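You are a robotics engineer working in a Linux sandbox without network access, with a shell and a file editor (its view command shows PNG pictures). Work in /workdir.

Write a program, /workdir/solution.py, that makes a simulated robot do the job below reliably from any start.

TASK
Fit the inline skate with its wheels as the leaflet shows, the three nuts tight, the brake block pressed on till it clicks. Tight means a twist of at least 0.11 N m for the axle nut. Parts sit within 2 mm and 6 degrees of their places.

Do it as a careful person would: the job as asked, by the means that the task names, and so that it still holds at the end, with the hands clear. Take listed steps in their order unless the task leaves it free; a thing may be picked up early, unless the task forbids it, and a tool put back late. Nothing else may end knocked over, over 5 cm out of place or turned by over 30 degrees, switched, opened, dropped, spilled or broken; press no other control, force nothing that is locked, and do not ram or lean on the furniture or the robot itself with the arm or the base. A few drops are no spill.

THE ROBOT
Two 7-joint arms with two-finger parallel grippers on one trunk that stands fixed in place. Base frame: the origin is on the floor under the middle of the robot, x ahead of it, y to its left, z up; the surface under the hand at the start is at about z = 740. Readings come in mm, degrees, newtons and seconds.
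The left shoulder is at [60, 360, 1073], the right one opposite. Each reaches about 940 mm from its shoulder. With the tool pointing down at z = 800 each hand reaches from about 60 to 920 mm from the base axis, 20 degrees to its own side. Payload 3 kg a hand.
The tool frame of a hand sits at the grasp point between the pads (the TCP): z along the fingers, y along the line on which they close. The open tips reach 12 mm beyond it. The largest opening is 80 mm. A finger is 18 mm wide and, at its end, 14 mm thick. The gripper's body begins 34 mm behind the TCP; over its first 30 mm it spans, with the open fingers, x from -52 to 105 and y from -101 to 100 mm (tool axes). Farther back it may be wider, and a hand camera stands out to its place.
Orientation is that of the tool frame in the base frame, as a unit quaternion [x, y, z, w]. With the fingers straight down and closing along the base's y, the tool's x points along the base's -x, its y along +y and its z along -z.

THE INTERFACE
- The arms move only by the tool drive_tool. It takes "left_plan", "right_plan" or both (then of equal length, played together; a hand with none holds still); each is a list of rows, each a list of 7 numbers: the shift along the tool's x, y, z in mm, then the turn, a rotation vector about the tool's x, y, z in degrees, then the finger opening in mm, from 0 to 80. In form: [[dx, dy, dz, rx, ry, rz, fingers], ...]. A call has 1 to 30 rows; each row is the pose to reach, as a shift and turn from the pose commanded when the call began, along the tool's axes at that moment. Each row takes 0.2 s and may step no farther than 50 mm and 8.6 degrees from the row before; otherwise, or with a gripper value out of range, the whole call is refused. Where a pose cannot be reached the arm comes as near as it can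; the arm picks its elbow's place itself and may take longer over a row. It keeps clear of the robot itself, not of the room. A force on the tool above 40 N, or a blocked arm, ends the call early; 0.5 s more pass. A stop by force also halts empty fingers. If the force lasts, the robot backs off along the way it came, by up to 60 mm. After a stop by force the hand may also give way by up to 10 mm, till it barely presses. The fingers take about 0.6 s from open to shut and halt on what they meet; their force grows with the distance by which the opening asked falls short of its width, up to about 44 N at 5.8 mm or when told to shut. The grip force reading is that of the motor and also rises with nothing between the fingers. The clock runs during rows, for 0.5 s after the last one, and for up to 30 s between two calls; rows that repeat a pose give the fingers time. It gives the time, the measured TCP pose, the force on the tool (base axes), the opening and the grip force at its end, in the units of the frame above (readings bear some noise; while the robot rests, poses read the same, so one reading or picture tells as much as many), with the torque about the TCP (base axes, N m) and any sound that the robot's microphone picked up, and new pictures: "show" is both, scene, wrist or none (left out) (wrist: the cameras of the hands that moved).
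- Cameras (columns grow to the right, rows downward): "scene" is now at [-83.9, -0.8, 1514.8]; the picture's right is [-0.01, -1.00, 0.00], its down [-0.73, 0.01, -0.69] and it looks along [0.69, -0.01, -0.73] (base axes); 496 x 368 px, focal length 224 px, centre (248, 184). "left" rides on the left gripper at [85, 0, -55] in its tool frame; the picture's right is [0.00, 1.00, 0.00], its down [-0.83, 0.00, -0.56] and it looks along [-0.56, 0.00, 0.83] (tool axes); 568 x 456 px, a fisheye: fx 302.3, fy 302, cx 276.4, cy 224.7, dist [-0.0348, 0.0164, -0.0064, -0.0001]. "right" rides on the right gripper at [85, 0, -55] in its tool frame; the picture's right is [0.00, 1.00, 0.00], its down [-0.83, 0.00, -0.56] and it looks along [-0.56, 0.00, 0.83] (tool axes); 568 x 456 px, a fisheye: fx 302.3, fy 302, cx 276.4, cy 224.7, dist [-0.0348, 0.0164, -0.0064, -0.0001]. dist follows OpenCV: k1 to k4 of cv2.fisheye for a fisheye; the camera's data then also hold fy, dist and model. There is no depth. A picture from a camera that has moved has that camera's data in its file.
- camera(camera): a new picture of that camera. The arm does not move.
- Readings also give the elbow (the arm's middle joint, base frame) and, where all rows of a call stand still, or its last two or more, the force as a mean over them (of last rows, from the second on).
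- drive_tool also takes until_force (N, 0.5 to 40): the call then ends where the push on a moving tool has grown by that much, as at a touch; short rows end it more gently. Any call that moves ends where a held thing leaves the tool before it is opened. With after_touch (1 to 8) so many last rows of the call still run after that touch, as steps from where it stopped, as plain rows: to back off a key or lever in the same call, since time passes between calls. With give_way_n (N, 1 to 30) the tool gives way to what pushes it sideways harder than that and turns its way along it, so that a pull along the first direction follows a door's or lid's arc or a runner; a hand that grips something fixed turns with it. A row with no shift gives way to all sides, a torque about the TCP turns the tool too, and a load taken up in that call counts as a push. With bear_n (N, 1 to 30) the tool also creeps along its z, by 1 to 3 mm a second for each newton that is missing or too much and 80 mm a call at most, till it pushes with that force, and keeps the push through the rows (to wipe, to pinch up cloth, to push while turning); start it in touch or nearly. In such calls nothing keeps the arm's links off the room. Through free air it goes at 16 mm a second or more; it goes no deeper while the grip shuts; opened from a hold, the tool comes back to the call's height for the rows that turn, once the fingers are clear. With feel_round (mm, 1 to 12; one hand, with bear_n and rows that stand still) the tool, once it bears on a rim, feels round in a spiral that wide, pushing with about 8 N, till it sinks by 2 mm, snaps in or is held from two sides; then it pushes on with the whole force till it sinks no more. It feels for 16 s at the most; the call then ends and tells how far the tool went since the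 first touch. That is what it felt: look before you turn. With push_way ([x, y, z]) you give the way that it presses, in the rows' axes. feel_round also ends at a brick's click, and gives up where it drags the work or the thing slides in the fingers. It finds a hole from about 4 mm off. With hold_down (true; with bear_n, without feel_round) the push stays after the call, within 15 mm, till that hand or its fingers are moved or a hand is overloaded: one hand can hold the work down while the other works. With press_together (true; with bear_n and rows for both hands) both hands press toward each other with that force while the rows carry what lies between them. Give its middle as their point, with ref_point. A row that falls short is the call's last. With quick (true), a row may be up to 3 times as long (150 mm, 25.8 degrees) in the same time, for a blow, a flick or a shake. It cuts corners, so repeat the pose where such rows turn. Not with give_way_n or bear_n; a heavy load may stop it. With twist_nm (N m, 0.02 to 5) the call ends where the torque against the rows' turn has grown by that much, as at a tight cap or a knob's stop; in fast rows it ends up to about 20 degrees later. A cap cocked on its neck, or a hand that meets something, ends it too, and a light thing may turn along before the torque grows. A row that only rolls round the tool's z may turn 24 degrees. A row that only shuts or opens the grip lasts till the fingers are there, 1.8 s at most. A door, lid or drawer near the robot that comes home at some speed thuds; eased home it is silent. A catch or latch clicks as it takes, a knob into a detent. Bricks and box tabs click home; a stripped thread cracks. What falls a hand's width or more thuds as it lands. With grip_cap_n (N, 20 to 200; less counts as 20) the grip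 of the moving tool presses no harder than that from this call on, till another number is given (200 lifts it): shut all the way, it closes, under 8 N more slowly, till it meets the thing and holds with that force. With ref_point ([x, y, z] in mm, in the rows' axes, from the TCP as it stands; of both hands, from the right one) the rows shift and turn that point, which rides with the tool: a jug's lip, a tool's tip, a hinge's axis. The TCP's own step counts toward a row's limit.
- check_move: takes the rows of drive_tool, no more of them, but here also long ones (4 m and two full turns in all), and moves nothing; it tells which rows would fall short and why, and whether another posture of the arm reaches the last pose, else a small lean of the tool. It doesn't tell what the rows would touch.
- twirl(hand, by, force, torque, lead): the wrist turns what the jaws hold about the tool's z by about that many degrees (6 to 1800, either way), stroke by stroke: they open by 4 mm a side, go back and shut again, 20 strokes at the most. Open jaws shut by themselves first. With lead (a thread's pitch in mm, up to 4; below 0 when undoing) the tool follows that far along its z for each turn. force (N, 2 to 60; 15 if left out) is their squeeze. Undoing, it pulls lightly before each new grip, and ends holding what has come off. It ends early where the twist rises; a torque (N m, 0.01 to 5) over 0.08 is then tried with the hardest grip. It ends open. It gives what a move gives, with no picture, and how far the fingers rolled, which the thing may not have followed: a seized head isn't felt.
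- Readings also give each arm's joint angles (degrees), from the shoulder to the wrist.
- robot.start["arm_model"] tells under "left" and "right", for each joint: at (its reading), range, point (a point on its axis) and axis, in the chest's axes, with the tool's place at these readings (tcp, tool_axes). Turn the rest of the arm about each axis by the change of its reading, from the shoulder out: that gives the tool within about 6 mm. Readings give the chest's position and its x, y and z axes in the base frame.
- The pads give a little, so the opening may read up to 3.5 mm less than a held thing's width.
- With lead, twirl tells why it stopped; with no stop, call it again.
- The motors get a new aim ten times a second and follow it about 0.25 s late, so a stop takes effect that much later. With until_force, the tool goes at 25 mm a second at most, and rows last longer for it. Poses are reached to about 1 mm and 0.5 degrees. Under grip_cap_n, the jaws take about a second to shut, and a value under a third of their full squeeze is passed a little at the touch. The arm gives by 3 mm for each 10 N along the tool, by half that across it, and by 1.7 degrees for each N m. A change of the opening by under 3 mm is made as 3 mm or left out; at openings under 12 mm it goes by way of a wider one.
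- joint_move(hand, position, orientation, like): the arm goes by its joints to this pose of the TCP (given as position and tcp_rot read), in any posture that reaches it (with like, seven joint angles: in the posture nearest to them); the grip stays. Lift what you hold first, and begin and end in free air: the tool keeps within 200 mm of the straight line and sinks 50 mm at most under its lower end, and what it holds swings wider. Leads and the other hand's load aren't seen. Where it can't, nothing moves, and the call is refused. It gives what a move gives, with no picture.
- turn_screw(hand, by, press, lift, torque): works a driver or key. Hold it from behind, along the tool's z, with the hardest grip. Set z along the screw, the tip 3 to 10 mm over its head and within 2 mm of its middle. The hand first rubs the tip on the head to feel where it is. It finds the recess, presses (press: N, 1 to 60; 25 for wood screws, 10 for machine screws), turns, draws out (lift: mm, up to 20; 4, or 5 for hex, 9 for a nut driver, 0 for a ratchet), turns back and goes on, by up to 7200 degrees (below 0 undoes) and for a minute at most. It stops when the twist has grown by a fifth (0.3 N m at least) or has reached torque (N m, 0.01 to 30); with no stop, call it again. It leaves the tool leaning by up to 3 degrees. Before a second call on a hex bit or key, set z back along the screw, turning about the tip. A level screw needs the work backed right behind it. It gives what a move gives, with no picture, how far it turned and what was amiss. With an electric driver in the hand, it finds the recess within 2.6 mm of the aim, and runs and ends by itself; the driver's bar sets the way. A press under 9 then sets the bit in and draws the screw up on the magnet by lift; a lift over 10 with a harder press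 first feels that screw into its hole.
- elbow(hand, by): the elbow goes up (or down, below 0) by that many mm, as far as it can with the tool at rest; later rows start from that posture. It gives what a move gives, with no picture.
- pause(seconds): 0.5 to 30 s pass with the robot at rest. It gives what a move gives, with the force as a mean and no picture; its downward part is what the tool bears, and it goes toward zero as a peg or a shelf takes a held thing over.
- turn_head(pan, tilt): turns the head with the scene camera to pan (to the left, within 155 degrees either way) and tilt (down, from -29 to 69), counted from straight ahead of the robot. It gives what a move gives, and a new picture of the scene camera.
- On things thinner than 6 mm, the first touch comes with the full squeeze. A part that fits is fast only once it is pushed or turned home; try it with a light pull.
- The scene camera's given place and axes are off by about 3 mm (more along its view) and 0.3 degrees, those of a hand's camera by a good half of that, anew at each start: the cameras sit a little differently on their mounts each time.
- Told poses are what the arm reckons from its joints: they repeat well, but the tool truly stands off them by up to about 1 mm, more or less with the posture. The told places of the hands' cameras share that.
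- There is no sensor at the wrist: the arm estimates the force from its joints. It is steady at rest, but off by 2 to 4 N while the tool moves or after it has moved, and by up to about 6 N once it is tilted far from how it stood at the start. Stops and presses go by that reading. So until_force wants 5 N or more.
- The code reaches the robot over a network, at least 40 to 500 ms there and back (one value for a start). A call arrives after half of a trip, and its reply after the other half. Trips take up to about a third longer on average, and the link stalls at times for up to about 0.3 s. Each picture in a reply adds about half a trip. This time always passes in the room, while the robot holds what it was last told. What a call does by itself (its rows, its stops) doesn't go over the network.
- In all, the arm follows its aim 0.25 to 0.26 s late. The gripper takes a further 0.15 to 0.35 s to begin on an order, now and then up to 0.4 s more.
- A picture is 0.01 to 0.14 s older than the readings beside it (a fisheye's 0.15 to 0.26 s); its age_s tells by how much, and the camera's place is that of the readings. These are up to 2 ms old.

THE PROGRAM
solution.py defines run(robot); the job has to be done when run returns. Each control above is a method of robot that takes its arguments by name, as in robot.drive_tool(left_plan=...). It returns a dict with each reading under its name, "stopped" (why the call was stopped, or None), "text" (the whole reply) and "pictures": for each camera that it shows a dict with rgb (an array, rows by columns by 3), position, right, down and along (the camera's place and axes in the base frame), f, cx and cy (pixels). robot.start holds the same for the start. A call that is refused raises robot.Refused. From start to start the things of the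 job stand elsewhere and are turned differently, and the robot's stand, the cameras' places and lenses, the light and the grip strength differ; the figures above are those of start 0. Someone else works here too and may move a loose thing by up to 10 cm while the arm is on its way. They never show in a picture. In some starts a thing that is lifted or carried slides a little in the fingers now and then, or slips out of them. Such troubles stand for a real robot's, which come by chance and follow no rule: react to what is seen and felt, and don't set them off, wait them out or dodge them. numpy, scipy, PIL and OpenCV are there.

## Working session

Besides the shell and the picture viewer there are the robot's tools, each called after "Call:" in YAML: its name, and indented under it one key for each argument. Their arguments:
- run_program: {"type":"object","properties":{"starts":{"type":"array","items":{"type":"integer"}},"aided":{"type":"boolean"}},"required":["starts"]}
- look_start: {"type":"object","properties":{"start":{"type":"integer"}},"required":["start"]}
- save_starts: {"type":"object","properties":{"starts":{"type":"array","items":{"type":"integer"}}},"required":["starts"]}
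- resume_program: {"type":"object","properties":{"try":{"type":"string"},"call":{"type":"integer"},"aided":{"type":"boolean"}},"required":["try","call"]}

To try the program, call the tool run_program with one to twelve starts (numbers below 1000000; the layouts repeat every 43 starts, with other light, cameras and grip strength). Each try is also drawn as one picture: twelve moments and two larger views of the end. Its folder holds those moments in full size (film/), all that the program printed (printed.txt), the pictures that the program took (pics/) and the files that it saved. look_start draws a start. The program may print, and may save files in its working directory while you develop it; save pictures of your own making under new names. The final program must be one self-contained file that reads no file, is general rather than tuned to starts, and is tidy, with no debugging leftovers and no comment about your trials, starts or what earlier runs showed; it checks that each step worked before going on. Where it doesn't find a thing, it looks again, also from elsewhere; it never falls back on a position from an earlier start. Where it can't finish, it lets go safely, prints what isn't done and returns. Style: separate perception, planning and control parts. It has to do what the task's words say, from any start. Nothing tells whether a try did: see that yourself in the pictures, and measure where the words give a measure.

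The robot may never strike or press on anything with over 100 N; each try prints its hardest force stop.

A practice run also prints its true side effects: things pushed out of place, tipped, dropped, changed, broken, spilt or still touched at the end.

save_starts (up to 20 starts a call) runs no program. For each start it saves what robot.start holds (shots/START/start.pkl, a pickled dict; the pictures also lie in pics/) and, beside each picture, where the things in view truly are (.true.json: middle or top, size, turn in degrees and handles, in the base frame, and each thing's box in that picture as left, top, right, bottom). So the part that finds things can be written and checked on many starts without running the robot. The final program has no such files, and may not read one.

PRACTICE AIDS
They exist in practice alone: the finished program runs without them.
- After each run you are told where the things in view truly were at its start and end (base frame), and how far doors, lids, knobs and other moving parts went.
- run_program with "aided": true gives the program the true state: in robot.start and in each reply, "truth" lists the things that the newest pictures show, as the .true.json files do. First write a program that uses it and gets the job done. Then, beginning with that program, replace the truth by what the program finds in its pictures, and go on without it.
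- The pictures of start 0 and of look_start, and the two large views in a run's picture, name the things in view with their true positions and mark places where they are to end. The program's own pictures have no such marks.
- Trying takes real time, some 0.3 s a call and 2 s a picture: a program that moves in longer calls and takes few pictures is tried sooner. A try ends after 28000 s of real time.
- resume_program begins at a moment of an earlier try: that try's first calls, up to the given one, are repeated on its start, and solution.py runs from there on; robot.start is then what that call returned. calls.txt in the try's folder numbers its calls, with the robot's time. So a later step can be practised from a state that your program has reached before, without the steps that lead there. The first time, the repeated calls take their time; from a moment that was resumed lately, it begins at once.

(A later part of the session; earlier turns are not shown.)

```bash
cd /workdir; wc -l src/*.py; cat src/a_head.py src/b_model.py
```

```text
  108 src/a_head.py
  141 src/b_model.py
  234 src/c_view.py
   34 src/d_cal.py
  122 src/e_detect.py
  300 src/f_plan.py
  152 src/g_control.py
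  442 src/h_job.py
 1533 total
"""Fits an inline skate with its bearings, spacers, wheels, plate, washers, nuts and brake block.

Lengths are in mm, angles in degrees and forces in N. The file has five parts: the model of the
kit and of the robot, perception, planning, control, and the job that ties them together.
"""
from copy import copy
from dataclasses import dataclass, field, replace
from functools import cached_property
from itertools import product
from typing import Callable

import cv2
import numpy as np
from scipy import ndimage
from scipy.optimize import least_squares
from scipy.spatial.transform import Rotation

# ---------------------------------------------------------------------------------------------
# Geometry
# ---------------------------------------------------------------------------------------------

UP = np.array([0.0, 0.0, 1.0])


def vec(x=0.0, y=0.0, z=0.0):
    return np.array([x, y, z], float)


def at_height(point, z):
    return vec(point[0], point[1], z)


def apart(a, b):
    """The distance between two points as seen from above."""
    return float(np.hypot(a[0] - b[0], a[1] - b[1]))


def turn(axis, angle):
    return Rotation.from_euler(axis, angle, degrees=True)


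def facing_down(yaw=0.0, pitch=0.0):
    """A tool orientation: fingers down, turned by yaw, their tips swung ahead by pitch."""
    return turn('z', yaw) * turn('y', 180.0 - pitch)


def heading_of(rotation):
    """The yaw of a tool orientation, counted within the range that the wrist can turn through."""
    across = rotation.apply(vec(y=1.0))
    return float((np.degrees(np.arctan2(-across[0], across[1])) + 120.0) % 360.0 - 120.0)


def circle(radius, z, count):
    angle = np.arange(count) * 2 * np.pi / count
    return np.column_stack([radius * np.cos(angle), radius * np.sin(angle), np.full(count, z)])


@dataclass(frozen=True, eq=False)
class Pose:
    position: np.ndarray
    rotation: Rotation = field(default_factory=Rotation.identity)

    def to_world(self, points):
        return np.asarray(points, float) @ self.rotation.as_matrix().T + self.position

    def to_local(self, points):
        return (np.asarray(points, float) - self.position) @ self.rotation.as_matrix()

    def shifted(self, shift):
        return Pose(self.position + shift, self.rotation)

    def raised_to(self, z):
        return Pose(at_height(self.position, z), self.rotation)

    def compose(self, inner):
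        return Pose(self.to_world(inner.position), self.rotation * inner.rotation)

    def relative(self, other):
        return Pose(self.to_local(other.position), self.rotation.inv() * other.rotation)

    def is_near(self, other, distance, angle):
        step = self.relative(other)
        return np.linalg.norm(step.position) < distance and np.degrees(step.rotation.magnitude()) < angle

    @property
    def axis(self):
        return self.rotation.apply(UP)

    @property
    def tilt(self):
        return float(np.degrees(np.arccos(np.clip(self.axis[2], -1.0, 1.0))))

    @property
    def yaw(self):
        ahead = self.rotation.apply(vec(1.0))
        return float(np.degrees(np.arctan2(ahead[1], ahead[0])))


def between(start, goal, step, angle):
    """Tool poses from just after start up to goal, at most one step and one angle apart."""
    headings = [heading_of(pose.rotation) for pose in (start, goal)]
    first, last = (turn('z', -heading) * pose.rotation for heading, pose in zip(headings, (start, goal)))
    swing = (last * first.inv()).as_rotvec(degrees=True)
    shift, spin = goal.position - start.position, headings[1] - headings[0]
    count = int(np.ceil(max(np.linalg.norm(shift) / step, (abs(spin) + np.linalg.norm(swing)) / angle, 1)))
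    return [Pose(start.position + share * shift,
                 turn('z', headings[0] + share * spin) * Rotation.from_rotvec(share * swing, degrees=True) * first)
            for share in np.arange(1, count + 1) / count]


# ---------------------------------------------------------------------------------------------
# Model of the robot, in the axes of a hand's tool
# ---------------------------------------------------------------------------------------------

SIDES = {'left': 1.0, 'right': -1.0}
SHOULDER = vec(60.0, 360.0, 1073.0)
WRIST_BACK, WRIST_OFFSET, ARM_LENGTH = 207.0, 88.0, 719.4
WRIST_MIDDLE = -45.0                    # the middle of the last joint's range
TIP, FINGER_HALF_WIDTH = 12.0, 9.0
WIDEST = 80.0
PITCH_RANGE = (-50.0, 25.0)             # how far a hand can lean with its fingertips on a surface
# Cross-sections of a finger: z, half its width, and from where to where it lies outside the pad.
FINGER_SECTIONS = ((TIP, 8.0, (0.7, 12.0)), (5.0, 9.0, (0.7, 15.0)), (-6.0, 9.0, (0.7, 18.0)),
                   (-7.0, 9.0, (5.0, 19.0)), (-20.0, 11.0, (10.0, 27.0)), (-34.0, 12.0, (16.0, 36.0)))
HAND_BODY = np.vstack([
    [(x, y, z) for x, z in ((-25, -50), (-17, -34), (-6, -34), (6, -34), (17, -34), (25, -50))
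     for y in range(-100, 101, 10)],
    [(x, y, z) for x, z in ((-52, -45), (-41, -45), (-30, -45), (36, -56), (47, -56), (58, -56), (70, -56),
                            (78, -52), (87, -48), (96, -58), (105, -68)) for y in range(-30, 31, 10)],
    circle(60.0, -120.0, 12), circle(60.0, -200.0, 12)])
CAMERA_MOUNT = Pose(vec(85.0, 0.0, -55.0), turn('y', -34.19) * turn('z', 90.0))
LENS_RADIUS, PALM_ROW, PALM_BEND = 300, 422, 0.0007     # the part of a picture that shows the room


# ---------------------------------------------------------------------------------------------
# Model of the kit. Its frame lies on the board under the middle of the plate, x toward the boot.
# ---------------------------------------------------------------------------------------------

@dataclass(frozen=True, eq=False)
class Shape:
    """The edges of a part, about its own z axis."""
    rings: tuple = ()       # (radius, z) or (radius, z, x, y): circles that show as edges
    drums: tuple = ()       # (radius, bottom, top): cylinders whose flanks show as edges
    covers: tuple = ()      # (radius, bottom, top): cylinders that only hide what is behind them
    lines: tuple = ()       # (start, end): straight edges

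    def raised(self, by):
        return Shape(tuple((radius, z + by, *rest) for radius, z, *rest in self.rings),
                     tuple((radius, bottom + by, top + by) for radius, bottom, top in self.drums),
                     tuple((radius, bottom + by, top + by) for radius, bottom, top in self.covers),
                     tuple((start + by * UP, end + by * UP) for start, end in self.lines))

    def __add__(self, other):
        return Shape(self.rings + other.rings, self.drums + other.drums,
                     self.covers + other.covers, self.lines + other.lines)


def on_both_faces(height, *radii):
    return tuple((radius, z) for radius in radii for z in (-height / 2, height / 2))


@dataclass(frozen=True, eq=False)
class Kind:
    """A kind of part. Its frame lies in its middle."""
    name: str
    count: int
    shape: Shape
    width: float
    height: float
    grip: float             # how far above its middle the tool holds it
    colour: Callable        # of redness, yellowness and brightness: how well a pixel matches
    patch: tuple            # the radii between which that colour shows from above
    length: float = 0.0     # by how much it is longer than wide
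    has_top: bool = False   # whether it matters which way up it is

    @property
    def is_flat(self):
        return self.height < 5


BEARING = Kind('bearing', 6, Shape(on_both_faces(7, 6.2, 9.45) + ((11, -3.5), (4.5, 3.5)), ((11, -3.5, 3.5),)),
               width=22, height=7, grip=9.5, patch=(6, 9.5),
               colour=lambda red, yellow, light: (red - yellow / 1.9 > 0.09) & (yellow < 0.05))
SPACER = Kind('spacer', 3, Shape(on_both_faces(10, 6.4, 4.1), ((6.4, -5, 5),)),
              width=13, height=10, grip=8.5, patch=(0, 6.5),
              colour=lambda red, yellow, light: (yellow - 1.9 * red > 0.15) & (yellow > 0.12))
WHEEL = Kind('wheel', 3, Shape(on_both_faces(23, 17.7, 11), covers=((17.7, -11.5, 11.5), (28, -6, 6))),
             width=60, height=23, grip=5.5, patch=(19, 29),
             colour=lambda red, yellow, light: (red > 0.2) & (yellow > 0.12))
HOLE_RADIUS, HOLES = 3.4, [vec(0, y, 2) for y in (-80, 0, 80)]
PLATE = Kind('plate', 1, Shape(tuple((HOLE_RADIUS, z, x, y) for x, y, z in HOLES),
                               lines=tuple((vec(x, -80, 2), vec(x, 80, 2)) for x in (-16, 16))),
             width=32, height=4, grip=9.3, patch=(0, 15), length=162,
             colour=lambda red, yellow, light: (red < -0.09) & (yellow < -0.17))
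WASHER = Kind('washer', 3, Shape(on_both_faces(2, 9, 3.6), ((9, -1, 1),)),
              width=18, height=2, grip=9.5, patch=(4, 9),
              colour=lambda red, yellow, light: (red < -0.05) & (yellow < -0.11) & (light > -0.9))
NUT = Kind('nut', 3, Shape(((10.5, 8), (10.5, -3.3), (3.3, 8), (8, -8), (3.5, -8)), ((10.5, -3.3, 8), (8, -8, -3.3))),
           width=21.5, height=16, grip=10, patch=(0, 10), has_top=True,
           colour=lambda red, yellow, light: (red < -0.08) * (yellow < -0.15) * np.clip(-light, 0, 1))
BLOCK = Kind('brake block', 1, Shape(((17, 11), (17, -12.5), (5.5, -12.5)), ((17, -12.5, 11),)),
             width=34, height=25, grip=14, patch=(0, 16), has_top=True,
             colour=lambda red, yellow, light: (np.abs(red + 0.075) < 0.04) & (yellow - 1.9 * red > 0.03))
WOOD_TINT, WOOD_SPREAD = np.array([0.2, 0.34, 4.9]), np.array([0.11, 0.18, 0.8])

# The axles and the brake stud, from their tips down.
AXLE = Shape(((2.1, 0), (3.9, -20), (3.9, -43.3), (6.9, -45)), ((3, -20, -0.8), (3.9, -43.3, -20)))
AXLE_OVER_PLATE = Shape(((2.3, 0), (3, -1.3)), ((3, -14.5, -1.3),))
STUD = Shape(((4.3, 0), (5, -17)), ((5, -17, -0.8),))
AXLE_TIPS = {'middle axle': vec(101, -10, 81.5), 'toe axle': vec(101, -90, 81.5), 'heel axle': vec(101, 70, 81.5)}
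STUD_TIP = vec(97.5, 128, 54.5)
SKATE_LEAN = turn('y', 0.9)


@dataclass(frozen=True, eq=False)
class Step:
    """One step of the leaflet."""
    name: str
    kind: Kind
    seat: float             # where the part's middle ends, from the tip of its axle or stud
    caught: float           # how far its underside must pass that tip for it to be threaded
    press: float = 0.0      # the force that brings it down while it is held
    prod: float = None      # the opening at which the fingertips then push it home


LOWER_BEARING = Step('lower bearing', BEARING, seat=-39.7, caught=8, prod=12)
SPACER_STEP = Step('spacer', SPACER, seat=-31.2, caught=33, press=10)
WHEEL_STEP = Step('wheel', WHEEL, seat=-31.3, caught=30, press=10, prod=24)
UPPER_BEARING = Step('upper bearing', BEARING, seat=-22.7, caught=8, prod=12)
PLATE_STEP = Step('plate', PLATE, seat=-16.5, caught=10, press=10)
WASHER_STEP = Step('washer', WASHER, seat=-13.6, caught=8, press=6)
NUT_STEP = Step('nut', NUT, seat=-4.7, caught=2)
BLOCK_STEP = Step('brake block', BLOCK, seat=-3.5, caught=2.5, press=18, prod=0)
THREAD_PITCH, THREAD_TURNS = 1.0, 5.4   # a nut runs freely for at least so many turns
TIGHTENING_TORQUE = 0.22                # N m, twice what the task asks

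TABLE_HEIGHT, BOARD_THICKNESS = 740.0, 12.0
BOARD = (-45.0, 295.0, -440.0, 440.0)
PEG_ROWS = ((BEARING, 0, 11.5), (BEARING, 60, 11.5), (SPACER, 120, 13.0), (WASHER, 180, 13.0))
PEGGED = [(kind, vec(x, y, z)) for kind, x, z in PEG_ROWS for y in (215, 280, 345)]
PLATE_REST = vec(0, 0, 12.0)
PEGS = [place[:2] for _, place in PEGGED] + [(20, y) for y in (-215, -275, -335)]
# What stands about the parts: x from, x to, y from, y to, height.
SKATE = ((79, 136, -119, 147, 38), (126, 136, -85, 80, 66),         # cradle and frame, then the boot
         (136, 290, 15, 112, 96), (136, 255, -35, 15, 96), (136, 228, -75, -35, 92),
         (136, 205, -112, -75, 88), (136, 178, -132, -112, 72))
RAILS = ((-22, 22, -52, -38, 12), (-22, 22, 38, 52, 12))
SURROUNDINGS = ((170, 480, 452, 640, 115),) + tuple(                # basket, leaning leaflet
    (335 + 0.33 * (height - 10), 560, -290, 295, height) for height in (10, 40, 70, 100, 140, 190, 255))
```

```bash
cd /workdir; cat src/g_control.py src/f_plan.py
```

```text
# ---------------------------------------------------------------------------------------------
# Control
# ---------------------------------------------------------------------------------------------

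ROWS_PER_CALL = 30
TOUCH_FORCE, GIVE_WAY_FORCE, RESTING_FORCE, BLOCKED_FORCE, PROD_FORCE = 5.0, 3.0, 4.0, 12.0, 30.0
ARM_GIVE = 18.0             # how far the arm yields under the force of a prod
STROKE = 240.0


class Interrupted(Exception):
    """A move was stopped by something in the way, or the hand lost what it held."""


class Arm:
    """One arm. It keeps the pose that it was last told, from which all rows are counted."""

    def __init__(self, robot, side):
        self.robot, self.side = robot, side
        self.mount, self.load, self.heard = CAMERA_MOUNT, None, set()
        self.read(robot.start)
        self.aim, self.opening = self.tool, WIDEST

    def read(self, reply):
        self.tool = Pose(np.array(reply[f'{self.side}_position'], float),
                         Rotation.from_quat(reply[f'{self.side}_tcp_rot']))
        self.width = reply[f'{self.side}_grip_width']
        self.force = np.linalg.norm(reply[f'{self.side}_ft_force'])
        self.wrist = reply[f'{self.side}_joint angles'][6]
        if reply.get('heard'):
            self.heard.add(str(reply['heard']))

    @property
    def height(self):
        return self.tool.position[2]

    @property
    def load_pose(self):
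        return self.tool.compose(self.load.pose)

    def play(self, stages, **options):
        """Runs through pairs of a pose and an opening. Tells whether it ended on an awaited touch."""
        for first in range(0, len(stages), ROWS_PER_CALL):
            part = stages[first:first + ROWS_PER_CALL]
            steps = [(self.aim.relative(pose), opening) for pose, opening in part]
            rows = [[*step.position.tolist(), *step.rotation.as_rotvec(degrees=True).tolist(), float(opening)]
                    for step, opening in steps]
            reply = self.robot.drive_tool(**{f'{self.side}_plan': rows}, **options)
            self.read(reply)
            self.aim, self.opening = part[-1]
            stopped = reply['stopped'] or ''
            touched = 'until_force' in options and 'the force on the tool' in stopped
            if touched and 'passed its limit' not in stopped:
                self.aim = min((pose for pose, _ in part), key=lambda pose: abs(pose.position[2] - self.height))
                self.aim = self.aim.raised_to(self.height)
            elif stopped or 'bear_n' in options:
                self.aim = self.tool
            if self.load and ('left the tool' in stopped or self.width < self.load.width - 6):
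                lost, self.load = self.load, None
                raise Interrupted(f'the {lost.kind.name} slipped out of the {self.side} hand')
            if touched:
                return True
            if stopped:
                raise Interrupted(f'the {self.side} arm was stopped: {stopped}')
        return False

    def move(self, *waypoints, opening=None, step=45.0):
        """Goes through some poses and comes to rest at the last."""
        poses = [self.aim]
        for waypoint in waypoints:
            if not np.allclose(waypoint.position, poses[-1].position) or waypoint.rotation is not poses[-1].rotation:
                poses += between(poses[-1], waypoint, step, 8.0)
        opening = self.opening if opening is None else opening
        self.play([(pose, opening) for pose in poses[1:] + poses[-1:]])
        if np.linalg.norm(self.aim.position - self.tool.position) > 1.8:
            if self.force > BLOCKED_FORCE:
                raise Interrupted(f'the {self.side} hand met something in its way')
            self.aim = self.tool

    def settle(self, goal, within=0.35):
        """Goes to a pose, then corrects its aim until the tool reads as standing there."""
        self.move(goal)
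        for _ in range(4):
            miss = goal.position - self.tool.position
            twist = (goal.rotation * self.tool.rotation.inv()).as_rotvec(degrees=True)
            if np.hypot(*miss[:2]) < within and abs(miss[2]) < 1.0 and np.all(np.abs(twist) < within * vec(2, 2, 1.2)):
                return
            aim = nudged(self.aim, 0.8 * np.concatenate([miss, twist]))
            aside = nudged(aim, np.array([2.0, 2.0, 0.0, 0.0, 0.0, 1.2]))     # small steps are swallowed
            self.play([(pose, self.opening) for pose in (aside, aim, aim)])

    def rise(self, by, step=45.0):
        """Goes straight up, until the tool reads as having got there."""
        height = self.height + by
        for _ in range(3):
            self.move(self.aim.raised_to(height), step=step)
            if self.height > height - 2:
                return

    def lower(self, slowly, then=0.0, axis=UP):
        """Goes down along an axis, first slowly and then faster, until it touches something."""
        halfway, end = self.aim.shifted(-slowly * axis), self.aim.shifted(-(slowly + then) * axis)
        poses = between(self.aim, halfway, 2.0, 8.0) if slowly > 0 else []
        poses += between(halfway, end, 5.0, 8.0) if then > 0 else []
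        return self.play([(pose, self.opening) for pose in poses + [end]], until_force=TOUCH_FORCE)

    def prod(self, by, axis):
        """Pushes firmly down an axis, onto something that is expected to stop within so many mm."""
        stop, end = self.aim.shifted(-by * axis), self.aim.shifted(-(by + ARM_GIVE) * axis)
        poses = between(self.aim, stop, max(by / 10, 2.0), 8.0) + between(stop, end, 1.05, 8.0)
        self.play([(pose, self.opening) for pose in poses + [end]], until_force=PROD_FORCE)

    def bear(self, force, done):
        """Pushes down, giving way sideways, until done or until the tool sinks no more, then eases off."""
        for _ in range(6):
            before = self.height
            self.play([(self.aim, self.opening)] * 8, bear_n=force, give_way_n=GIVE_WAY_FORCE)
            if done() or before - self.height < 0.5:
                break
        self.play([(self.aim, self.opening)] * 5, bear_n=RESTING_FORCE, give_way_n=GIVE_WAY_FORCE)

    def set_fingers(self, opening):
        self.play([(self.aim, opening)] * 2)

    def release(self, gap=5.0):
        load, self.load = self.load, None
        self.set_fingers(load.kind.width + gap)

    def look(self):
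        picture = self.robot.camera(camera=self.side)['pictures'][self.side]
        return View(picture, self.tool, self.width, self.mount)

    def middle_heading(self):
        """The yaw at which the wrist is in the middle of its range."""
        return heading_of(self.tool.rotation) + self.wrist - WRIST_MIDDLE

    def stroke(self, middle, opening):
        """Takes a new grip on a nut and turns it clockwise by one stroke, following its thread."""
        here = self.aim
        start = Pose(here.position, turn('z', middle + STROKE / 2 - heading_of(here.rotation)) * here.rotation)
        end = Pose(here.position - UP * THREAD_PITCH * STROKE / 360, turn('z', -STROKE) * start.rotation)
        self.play([(pose, opening) for pose in [here] + between(here, start, 5.0, 22.0) + [start]]
                  + [(pose, 0.0) for pose in [start, start] + between(start, end, 5.0, 22.0)])

    def twirl(self, by):
        """Turns a nut on clockwise. Tells whether it reached the tightening torque."""
        reply = self.robot.twirl(hand=self.side, by=by, force=15, torque=TIGHTENING_TORQUE, lead=THREAD_PITCH)
        self.read(reply)
        self.aim, self.opening = self.tool, self.width
        return 'torque asked for' in (reply['stopped'] or '')


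# ---------------------------------------------------------------------------------------------
# Planning
# ---------------------------------------------------------------------------------------------

EXACT_REACH, ROUGH_REACH = 12.0, 5.0    # reach to spare for fitting, and for merely moving parts
YAWS = np.arange(-60, 120, 15)
PLATE_HOLDS = (0.0, 25.0, -25.0)        # where along its length the plate may be held


def shoulder_of(side):
    return SHOULDER * vec(1, SIDES[side], 1)


def reach_to_spare(side, tool):
    """How much farther an arm could stretch with its tool at this pose."""
    wrist = tool.to_local(shoulder_of(side)) + WRIST_BACK * UP
    return ARM_LENGTH - np.hypot(wrist[2], np.hypot(wrist[0], wrist[1]) - WRIST_OFFSET)


def finger_points(opening, sections=FINGER_SECTIONS):
    return np.array([(x, side * (opening / 2 + y), z) for z, half, span in sections
                     for x in (-half, 0.0, half) for y in span for side in (-1, 1)])


def body_points(kind):
    """Points on the rims of a part, in its own frame."""
    return np.vstack([circle(kind.width / 2, z, 12) + vec(y=y) for z in (-kind.height / 2, kind.height / 2)
                      for y in np.linspace(-kind.length / 2, kind.length / 2, 1 + int(kind.length / 20))])


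@dataclass(frozen=True, eq=False)
class Load:
    """A part in a hand."""
    kind: Kind
    pose: Pose              # in the tool's frame
    width: float            # what the opening reads on it


def hand_points(opening, load=None):
    if load is None:
        return np.vstack([HAND_BODY, finger_points(opening)])
    return np.vstack([HAND_BODY, finger_points(load.width), load.pose.to_world(body_points(load.kind))])


@dataclass(eq=False)
class Post:
    """An axle or the brake stud, with the steps that are done on it."""
    name: str
    tip: Pose
    bare: Shape
    done: list = field(default_factory=list)

    def shape(self):
        """What shows of it now."""
        shape = self.bare
        for step in self.done:
            shape = AXLE_OVER_PLATE if step is PLATE_STEP else shape + step.kind.shape.raised(step.seat)
        return shape

    def height_of(self, point):
        return point[2] - self.tip.position[2]

    def point_at(self, height):
        return self.tip.to_world(height * UP)

    def proud(self, step, tool_height):
        """How far above its seat a part stands, from the height of a tool whose fingertips rest on it."""
        return tool_height - TIP - step.kind.height / 2 - self.point_at(step.seat)[2]


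class Site:
    """Where the kit is, what still lies about, and what a hand has to keep clear of."""

    def __init__(self, kit):
        self.kit = kit
        self.things = [Thing(kind, kit.compose(Pose(place))) for kind, place in PEGGED + [(PLATE, PLATE_REST)]]
        self.axles = [Post(name, kit.compose(Pose(tip, SKATE_LEAN)), AXLE) for name, tip in AXLE_TIPS.items()]
        self.failed_grasps = []
        self.stud = Post('brake stud', kit.compose(Pose(STUD_TIP, SKATE_LEAN)), STUD)

    def of_kind(self, kind):
        return [thing for thing in self.things if thing.kind is kind]

    def side_of(self, point):
        return 'left' if self.kit.to_local(point)[1] > 20 else 'right'

    @staticmethod
    def inside(places, box, margin=0.0):
        x, y = places[..., 0], places[..., 1]
        return (box[0] - margin < x) & (x < box[1] + margin) & (box[2] - margin < y) & (y < box[3] + margin)

    def may_hold_parts(self, places):
        """Which places of the kit's frame are not taken by the skate, a known part or what stands about."""
        taken = [self.inside(places, box) for box in SKATE + SURROUNDINGS]
        for thing in self.things:
            x, y, _ = thing.pose.to_local(self.kit.to_world(places)).transpose(2, 0, 1)
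            taken.append(np.hypot(x, np.maximum(np.abs(y) - thing.kind.length / 2, 0)) < thing.kind.width / 2 + 3)
        return ~np.any(taken, axis=0)

    def floor_under(self, places):
        """The height of the board or the table at places of the kit's frame."""
        return np.where(self.inside(places, BOARD, 3.0), 0.0, -BOARD_THICKNESS)

    def height_over_floor(self, points):
        """How far the lowest of some points lies above the board or the table."""
        places = self.kit.to_local(points)
        return np.min(places[:, 2] - self.floor_under(places))

    def obstacles(self, without=None):
        """Columns in the kit's frame: middle x and y, half sizes, corner radius and height."""
        columns = [((x0 + x1) / 2, (y0 + y1) / 2, (x1 - x0) / 2, (y1 - y0) / 2, 0, height)
                   for x0, x1, y0, y1, height in SKATE + RAILS + SURROUNDINGS]
        columns += [(x, y, 0, 0, 5, 14) for x, y in PEGS
                    if without is None or apart(self.kit.to_local(without.pose.position), (x, y)) > 4]
        posts = self.axles + [self.stud]
        columns += [(x, y, 0, 0, 9, z) for x, y, z in self.kit.to_local([post.tip.position for post in posts])]
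        fitted = [Thing(step.kind, Pose(post.point_at(step.seat), self.kit.rotation)) for post in posts
                  for step in post.done if step is not PLATE_STEP or post is self.axles[0]]
        for thing in self.things + fitted:
            if thing is not without:
                top = self.kit.to_local(thing.pose.to_world(body_points(thing.kind)))[:, 2].max()
                for y in np.linspace(-0.5, 0.5, 1 + int(thing.kind.length / 20)) * thing.kind.length:
                    x, y, _ = self.kit.to_local(thing.pose.to_world(vec(y=y)))
                    columns.append((x, y, 0, 0, thing.kind.width / 2, top))
        return np.array(columns, float)

    def clearance(self, points, obstacles):
        """The least distance from some points to the obstacles; below zero inside one."""
        places = self.kit.to_local(points)[:, None]
        beyond = np.abs(places[..., :2] - obstacles[:, :2]) - obstacles[:, 2:4]
        beside = np.linalg.norm(np.maximum(beyond, 0), axis=-1) + np.minimum(beyond.max(axis=-1), 0) - obstacles[:, 4]
        above = places[..., 2] - obstacles[:, 5]
        return np.min(np.where((beside > 0) & (above > 0), np.hypot(beside, above), np.maximum(beside, above)))


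def plan_route(site, start, goal, points):
    """Waypoints that take the points of a hand to a goal over the top of everything in the way."""
    obstacles = site.obstacles()
    wanted = np.clip(site.clearance(goal.to_world(points), obstacles) - 1, 3.0, 12.0)
    routes = []
    for height in np.arange(min(start.position[2], goal.position[2]), site.kit.position[2] + 175, 12.0):
        first, last = (pose.raised_to(max(height, pose.position[2])) for pose in (start, goal))
        room = min(site.clearance(pose.to_world(points), obstacles) for pose in [first] + between(first, last, 12, 8))
        routes.append((min(room, wanted), -height, [first, last, goal]))
        if room >= wanted:
            break
    return max(routes, key=lambda route: route[:2])[2] if routes else [goal]


def plan_viewpoint(site, side, tool, points):
    """The pose nearest to a wanted one that an arm reaches with its hand clear."""
    obstacles = site.obstacles()
    inward = at_height(shoulder_of(side) - tool.position, 0.0)
    for _ in range(60):
        if reach_to_spare(side, tool) < ROUGH_REACH:
            tool = tool.shifted(4 * inward / np.linalg.norm(inward))
        elif site.clearance(tool.to_world(points), obstacles) < 8:
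            tool = tool.shifted(site.kit.rotation.apply(vec(-2, 0, 4)))
        else:
            break
    return tool


def plan_views(site, side, target, rotation, offsets, points):
    """Poses from which to look at a target. An offset's y counts toward the arm's own side."""
    heading = turn('z', heading_of(rotation))
    own_side = np.sign(heading.inv().apply(shoulder_of(side) - target)[1])
    for offset in offsets:
        yield plan_viewpoint(site, side, Pose(target + heading.apply(vec(1, own_side, 1) * offset), rotation), points)


def plan_free_spot(site, side):
    """A pose with the fingertips on the board, as far from everything as need be."""
    obstacles, points = site.obstacles(), hand_points(20.0)
    spots = [Pose(site.kit.to_world(vec(x, SIDES[side] * y, TIP)), facing_down(site.kit.yaw))
             for y in range(140, 410, 20) for x in range(-20, 120, 20)]
    return max(spots, key=lambda spot: min(site.clearance(spot.to_world(points), obstacles), 14.0))


@dataclass(frozen=True, eq=False)
class Grasp:
    side: str
    tool: Pose
    opening: float
    exact: bool             # whether the part can go from this grasp straight onto the skate
    release: float          # the pitch at which it comes nearest to standing upright
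    from_floor: bool        # whether the part is so flat that the fingertips must touch down first
    cost: float

    @property
    def viewing(self):
        """The rotation from which to look at the part: the grasp's own, unless that leans back."""
        heading = heading_of(self.tool.rotation)
        leans_back = turn('z', -heading).apply(self.tool.axis)[0] < -0.05
        return facing_down(heading) if leans_back else self.tool.rotation


def grasp_rotations(site, thing):
    """The ways to hold a thing: a rotation, whether it is exact, the release pitch and a cost."""
    if thing.kind.length:
        yaw = (thing.pose.yaw + 90 - YAWS[0]) % 180 + YAWS[0]
        for roll in (7.0, 0.0, -7.0):
            yield turn('z', yaw) * turn('x', roll) * facing_down(), True, 0.0, 0.0
        return
    tilt, axis = thing.pose.tilt, thing.pose.axis
    yaws = YAWS + site.kit.yaw
    if tilt < LEVEL:
        for yaw in yaws:
            for pitch in (0.0, 10.0, 18.0, PITCH_RANGE[1], -15.0, -30.0, -45.0):
                yield facing_down(yaw, pitch), pitch == 0, pitch, 0.03 * abs(yaw - site.kit.yaw) + 0.1 * abs(pitch)
        return
    if tilt < 170:
        way = np.degrees(np.arctan2(axis[1], axis[0]))
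        yaws = [(way + off - YAWS[0]) % 180 + YAWS[0] for off in (0, -8, 8)]
    for yaw in yaws:
        lean = np.degrees(np.arctan2(turn('z', -yaw).apply(axis)[0], axis[2]))
        for pitch in np.arange(PITCH_RANGE[0], PITCH_RANGE[1] + 1, 12.5):
            for swing in (lean, lean - 360 * np.sign(lean)):
                release = np.clip(pitch + swing, *PITCH_RANGE)
                left_over = abs(pitch + swing - release)
                yield facing_down(yaw, pitch), False, release, 0.5 * left_over + 0.05 * abs(pitch)


def grasp_poses(thing, rotation):
    """Where the tool may go to hold a thing: pairs of its pose and the point of the pads that has to reach down."""
    kind, middle = thing.kind, thing.pose.position
    if thing.pose.tilt > LEVEL:
        yield Pose(middle - rotation.apply(5 * UP), rotation), TIP * UP
    elif not kind.is_flat:
        yield Pose(middle - rotation.apply(kind.grip * UP), rotation), TIP * UP
    else:
        corner = vec(-FINGER_SECTIONS[0][1] * np.sign(rotation.apply(vec(1.0))[2].round(2)), 0, TIP)
        for along in PLATE_HOLDS if kind.length else (0.0,):
            place = thing.pose.to_world(vec(0, along, kind.grip - TIP))
            yield Pose(place - rotation.apply(corner), rotation), corner


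def plan_grasp(site, thing, fitter):
    """The best grasp on a thing that the arm on the fitter's side is to fit, or None."""
    kind, obstacles, grasps = thing.kind, site.obstacles(without=thing), []
    floor = min(0.0, site.height_over_floor(thing.pose.to_world(body_points(kind))))
    for rotation, exact, release, cost in grasp_rotations(site, thing):
        for (wanted, pad), opening in product(grasp_poses(thing, rotation), (kind.width + 14, kind.width + 8)):
            gap = site.height_over_floor(wanted.to_world(finger_points(opening, FINGER_SECTIONS[:1]))) - floor
            tool = wanted.shifted(UP * max(0.0, 1.0 - gap))
            highest_pad = tool.to_world(pad)[2] + 0.5 * kind.width * abs(rotation.apply(vec(y=1))[2])
            room = site.clearance(tool.to_world(hand_points(opening)), obstacles)
            if highest_pad > thing.pose.position[2] + max(kind.height / 2 - 3, 0.5) or room < -1.0:
                continue
            price = (cost + 2.0 * max(0.0, 8 - room) + 10 * max(0.0, 2 - room) + 0.5 * (kind.width + 14 - opening)
                     + 20 * sum(tool.is_near(failed, 8.0, 12.0) for failed in site.failed_grasps))
            for side in SIDES:
                spare = reach_to_spare(side, tool)
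                if spare > ROUGH_REACH:
                    direct = exact and side == fitter and spare > EXACT_REACH
                    detour = 0 if direct else 25 + 5 * (side != site.side_of(tool.position))
                    grasps.append(Grasp(side, tool, opening, direct, release, gap < 1 and kind.is_flat,
                                        price + detour + 20 / spare))
    return min(grasps, key=lambda grasp: grasp.cost, default=None)


def plan_set_down(site, side, start, load, pitch, fitter):
    """A pose that puts a load on a free place of the board where the fitter can take it, or None."""
    kind, obstacles, options = load.kind, site.obstacles(), []
    empty, loaded = hand_points(kind.width + 14), hand_points(0.0, load)
    margin = max(kind.width / 2 - 5, 20)
    places = [site.kit.to_world(vec(x, y)) for x in np.arange(BOARD[0] + margin, 230, 20) for y in range(-390, 400, 20)]
    for place in sorted(places, key=lambda place: apart(place, start.position)):
        regrasp = Pose(place + UP * (kind.height / 2 + kind.grip), facing_down(site.kit.yaw))
        if reach_to_spare(fitter, regrasp) < EXACT_REACH + 18:
            continue
        room = min(site.clearance(regrasp.to_world(empty), obstacles),
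                   site.clearance(place + body_points(kind), obstacles) - 8)
        for yaw in site.kit.yaw + np.array([0, -30, 30, -60, 60, 90]) if room > 3 else ():
            rotation = facing_down(yaw, pitch)
            tool = Pose(place - rotation.apply(load.pose.position), rotation)
            tool = tool.shifted(-UP * site.height_over_floor(tool.to_world(loaded)))
            if reach_to_spare(side, tool) > EXACT_REACH:
                least = min(room, site.clearance(tool.to_world(empty), obstacles))
                options.append((least, tool))
                if least > 12:
                    return tool
    return max(options, key=lambda option: option[0], default=(0, None))[1]


def come_to_rest(site, kind, pose):
    """How a part will lie once it is let go on the board at this pose."""
    tilt = 90 * round(pose.tilt / 90)
    way = np.degrees(np.arctan2(pose.axis[1], pose.axis[0])) if tilt == 90 else pose.yaw
    height = (kind.width if tilt == 90 else kind.height) / 2
    return Pose(at_height(pose.position, site.kit.position[2] + height), turn('z', way) * turn('y', tilt))


def choose_fitter(site, kind, post):
    """The arm that is to fit a part: the one on the parts' side, if it reaches the post."""
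    over_post = Pose(post.point_at(10.0), facing_down(site.kit.yaw))
    near = [site.side_of(thing.pose.position) for thing in site.of_kind(kind)]
    return max(SIDES, key=lambda side: (min(reach_to_spare(side, over_post), EXACT_REACH), near.count(side)))
```

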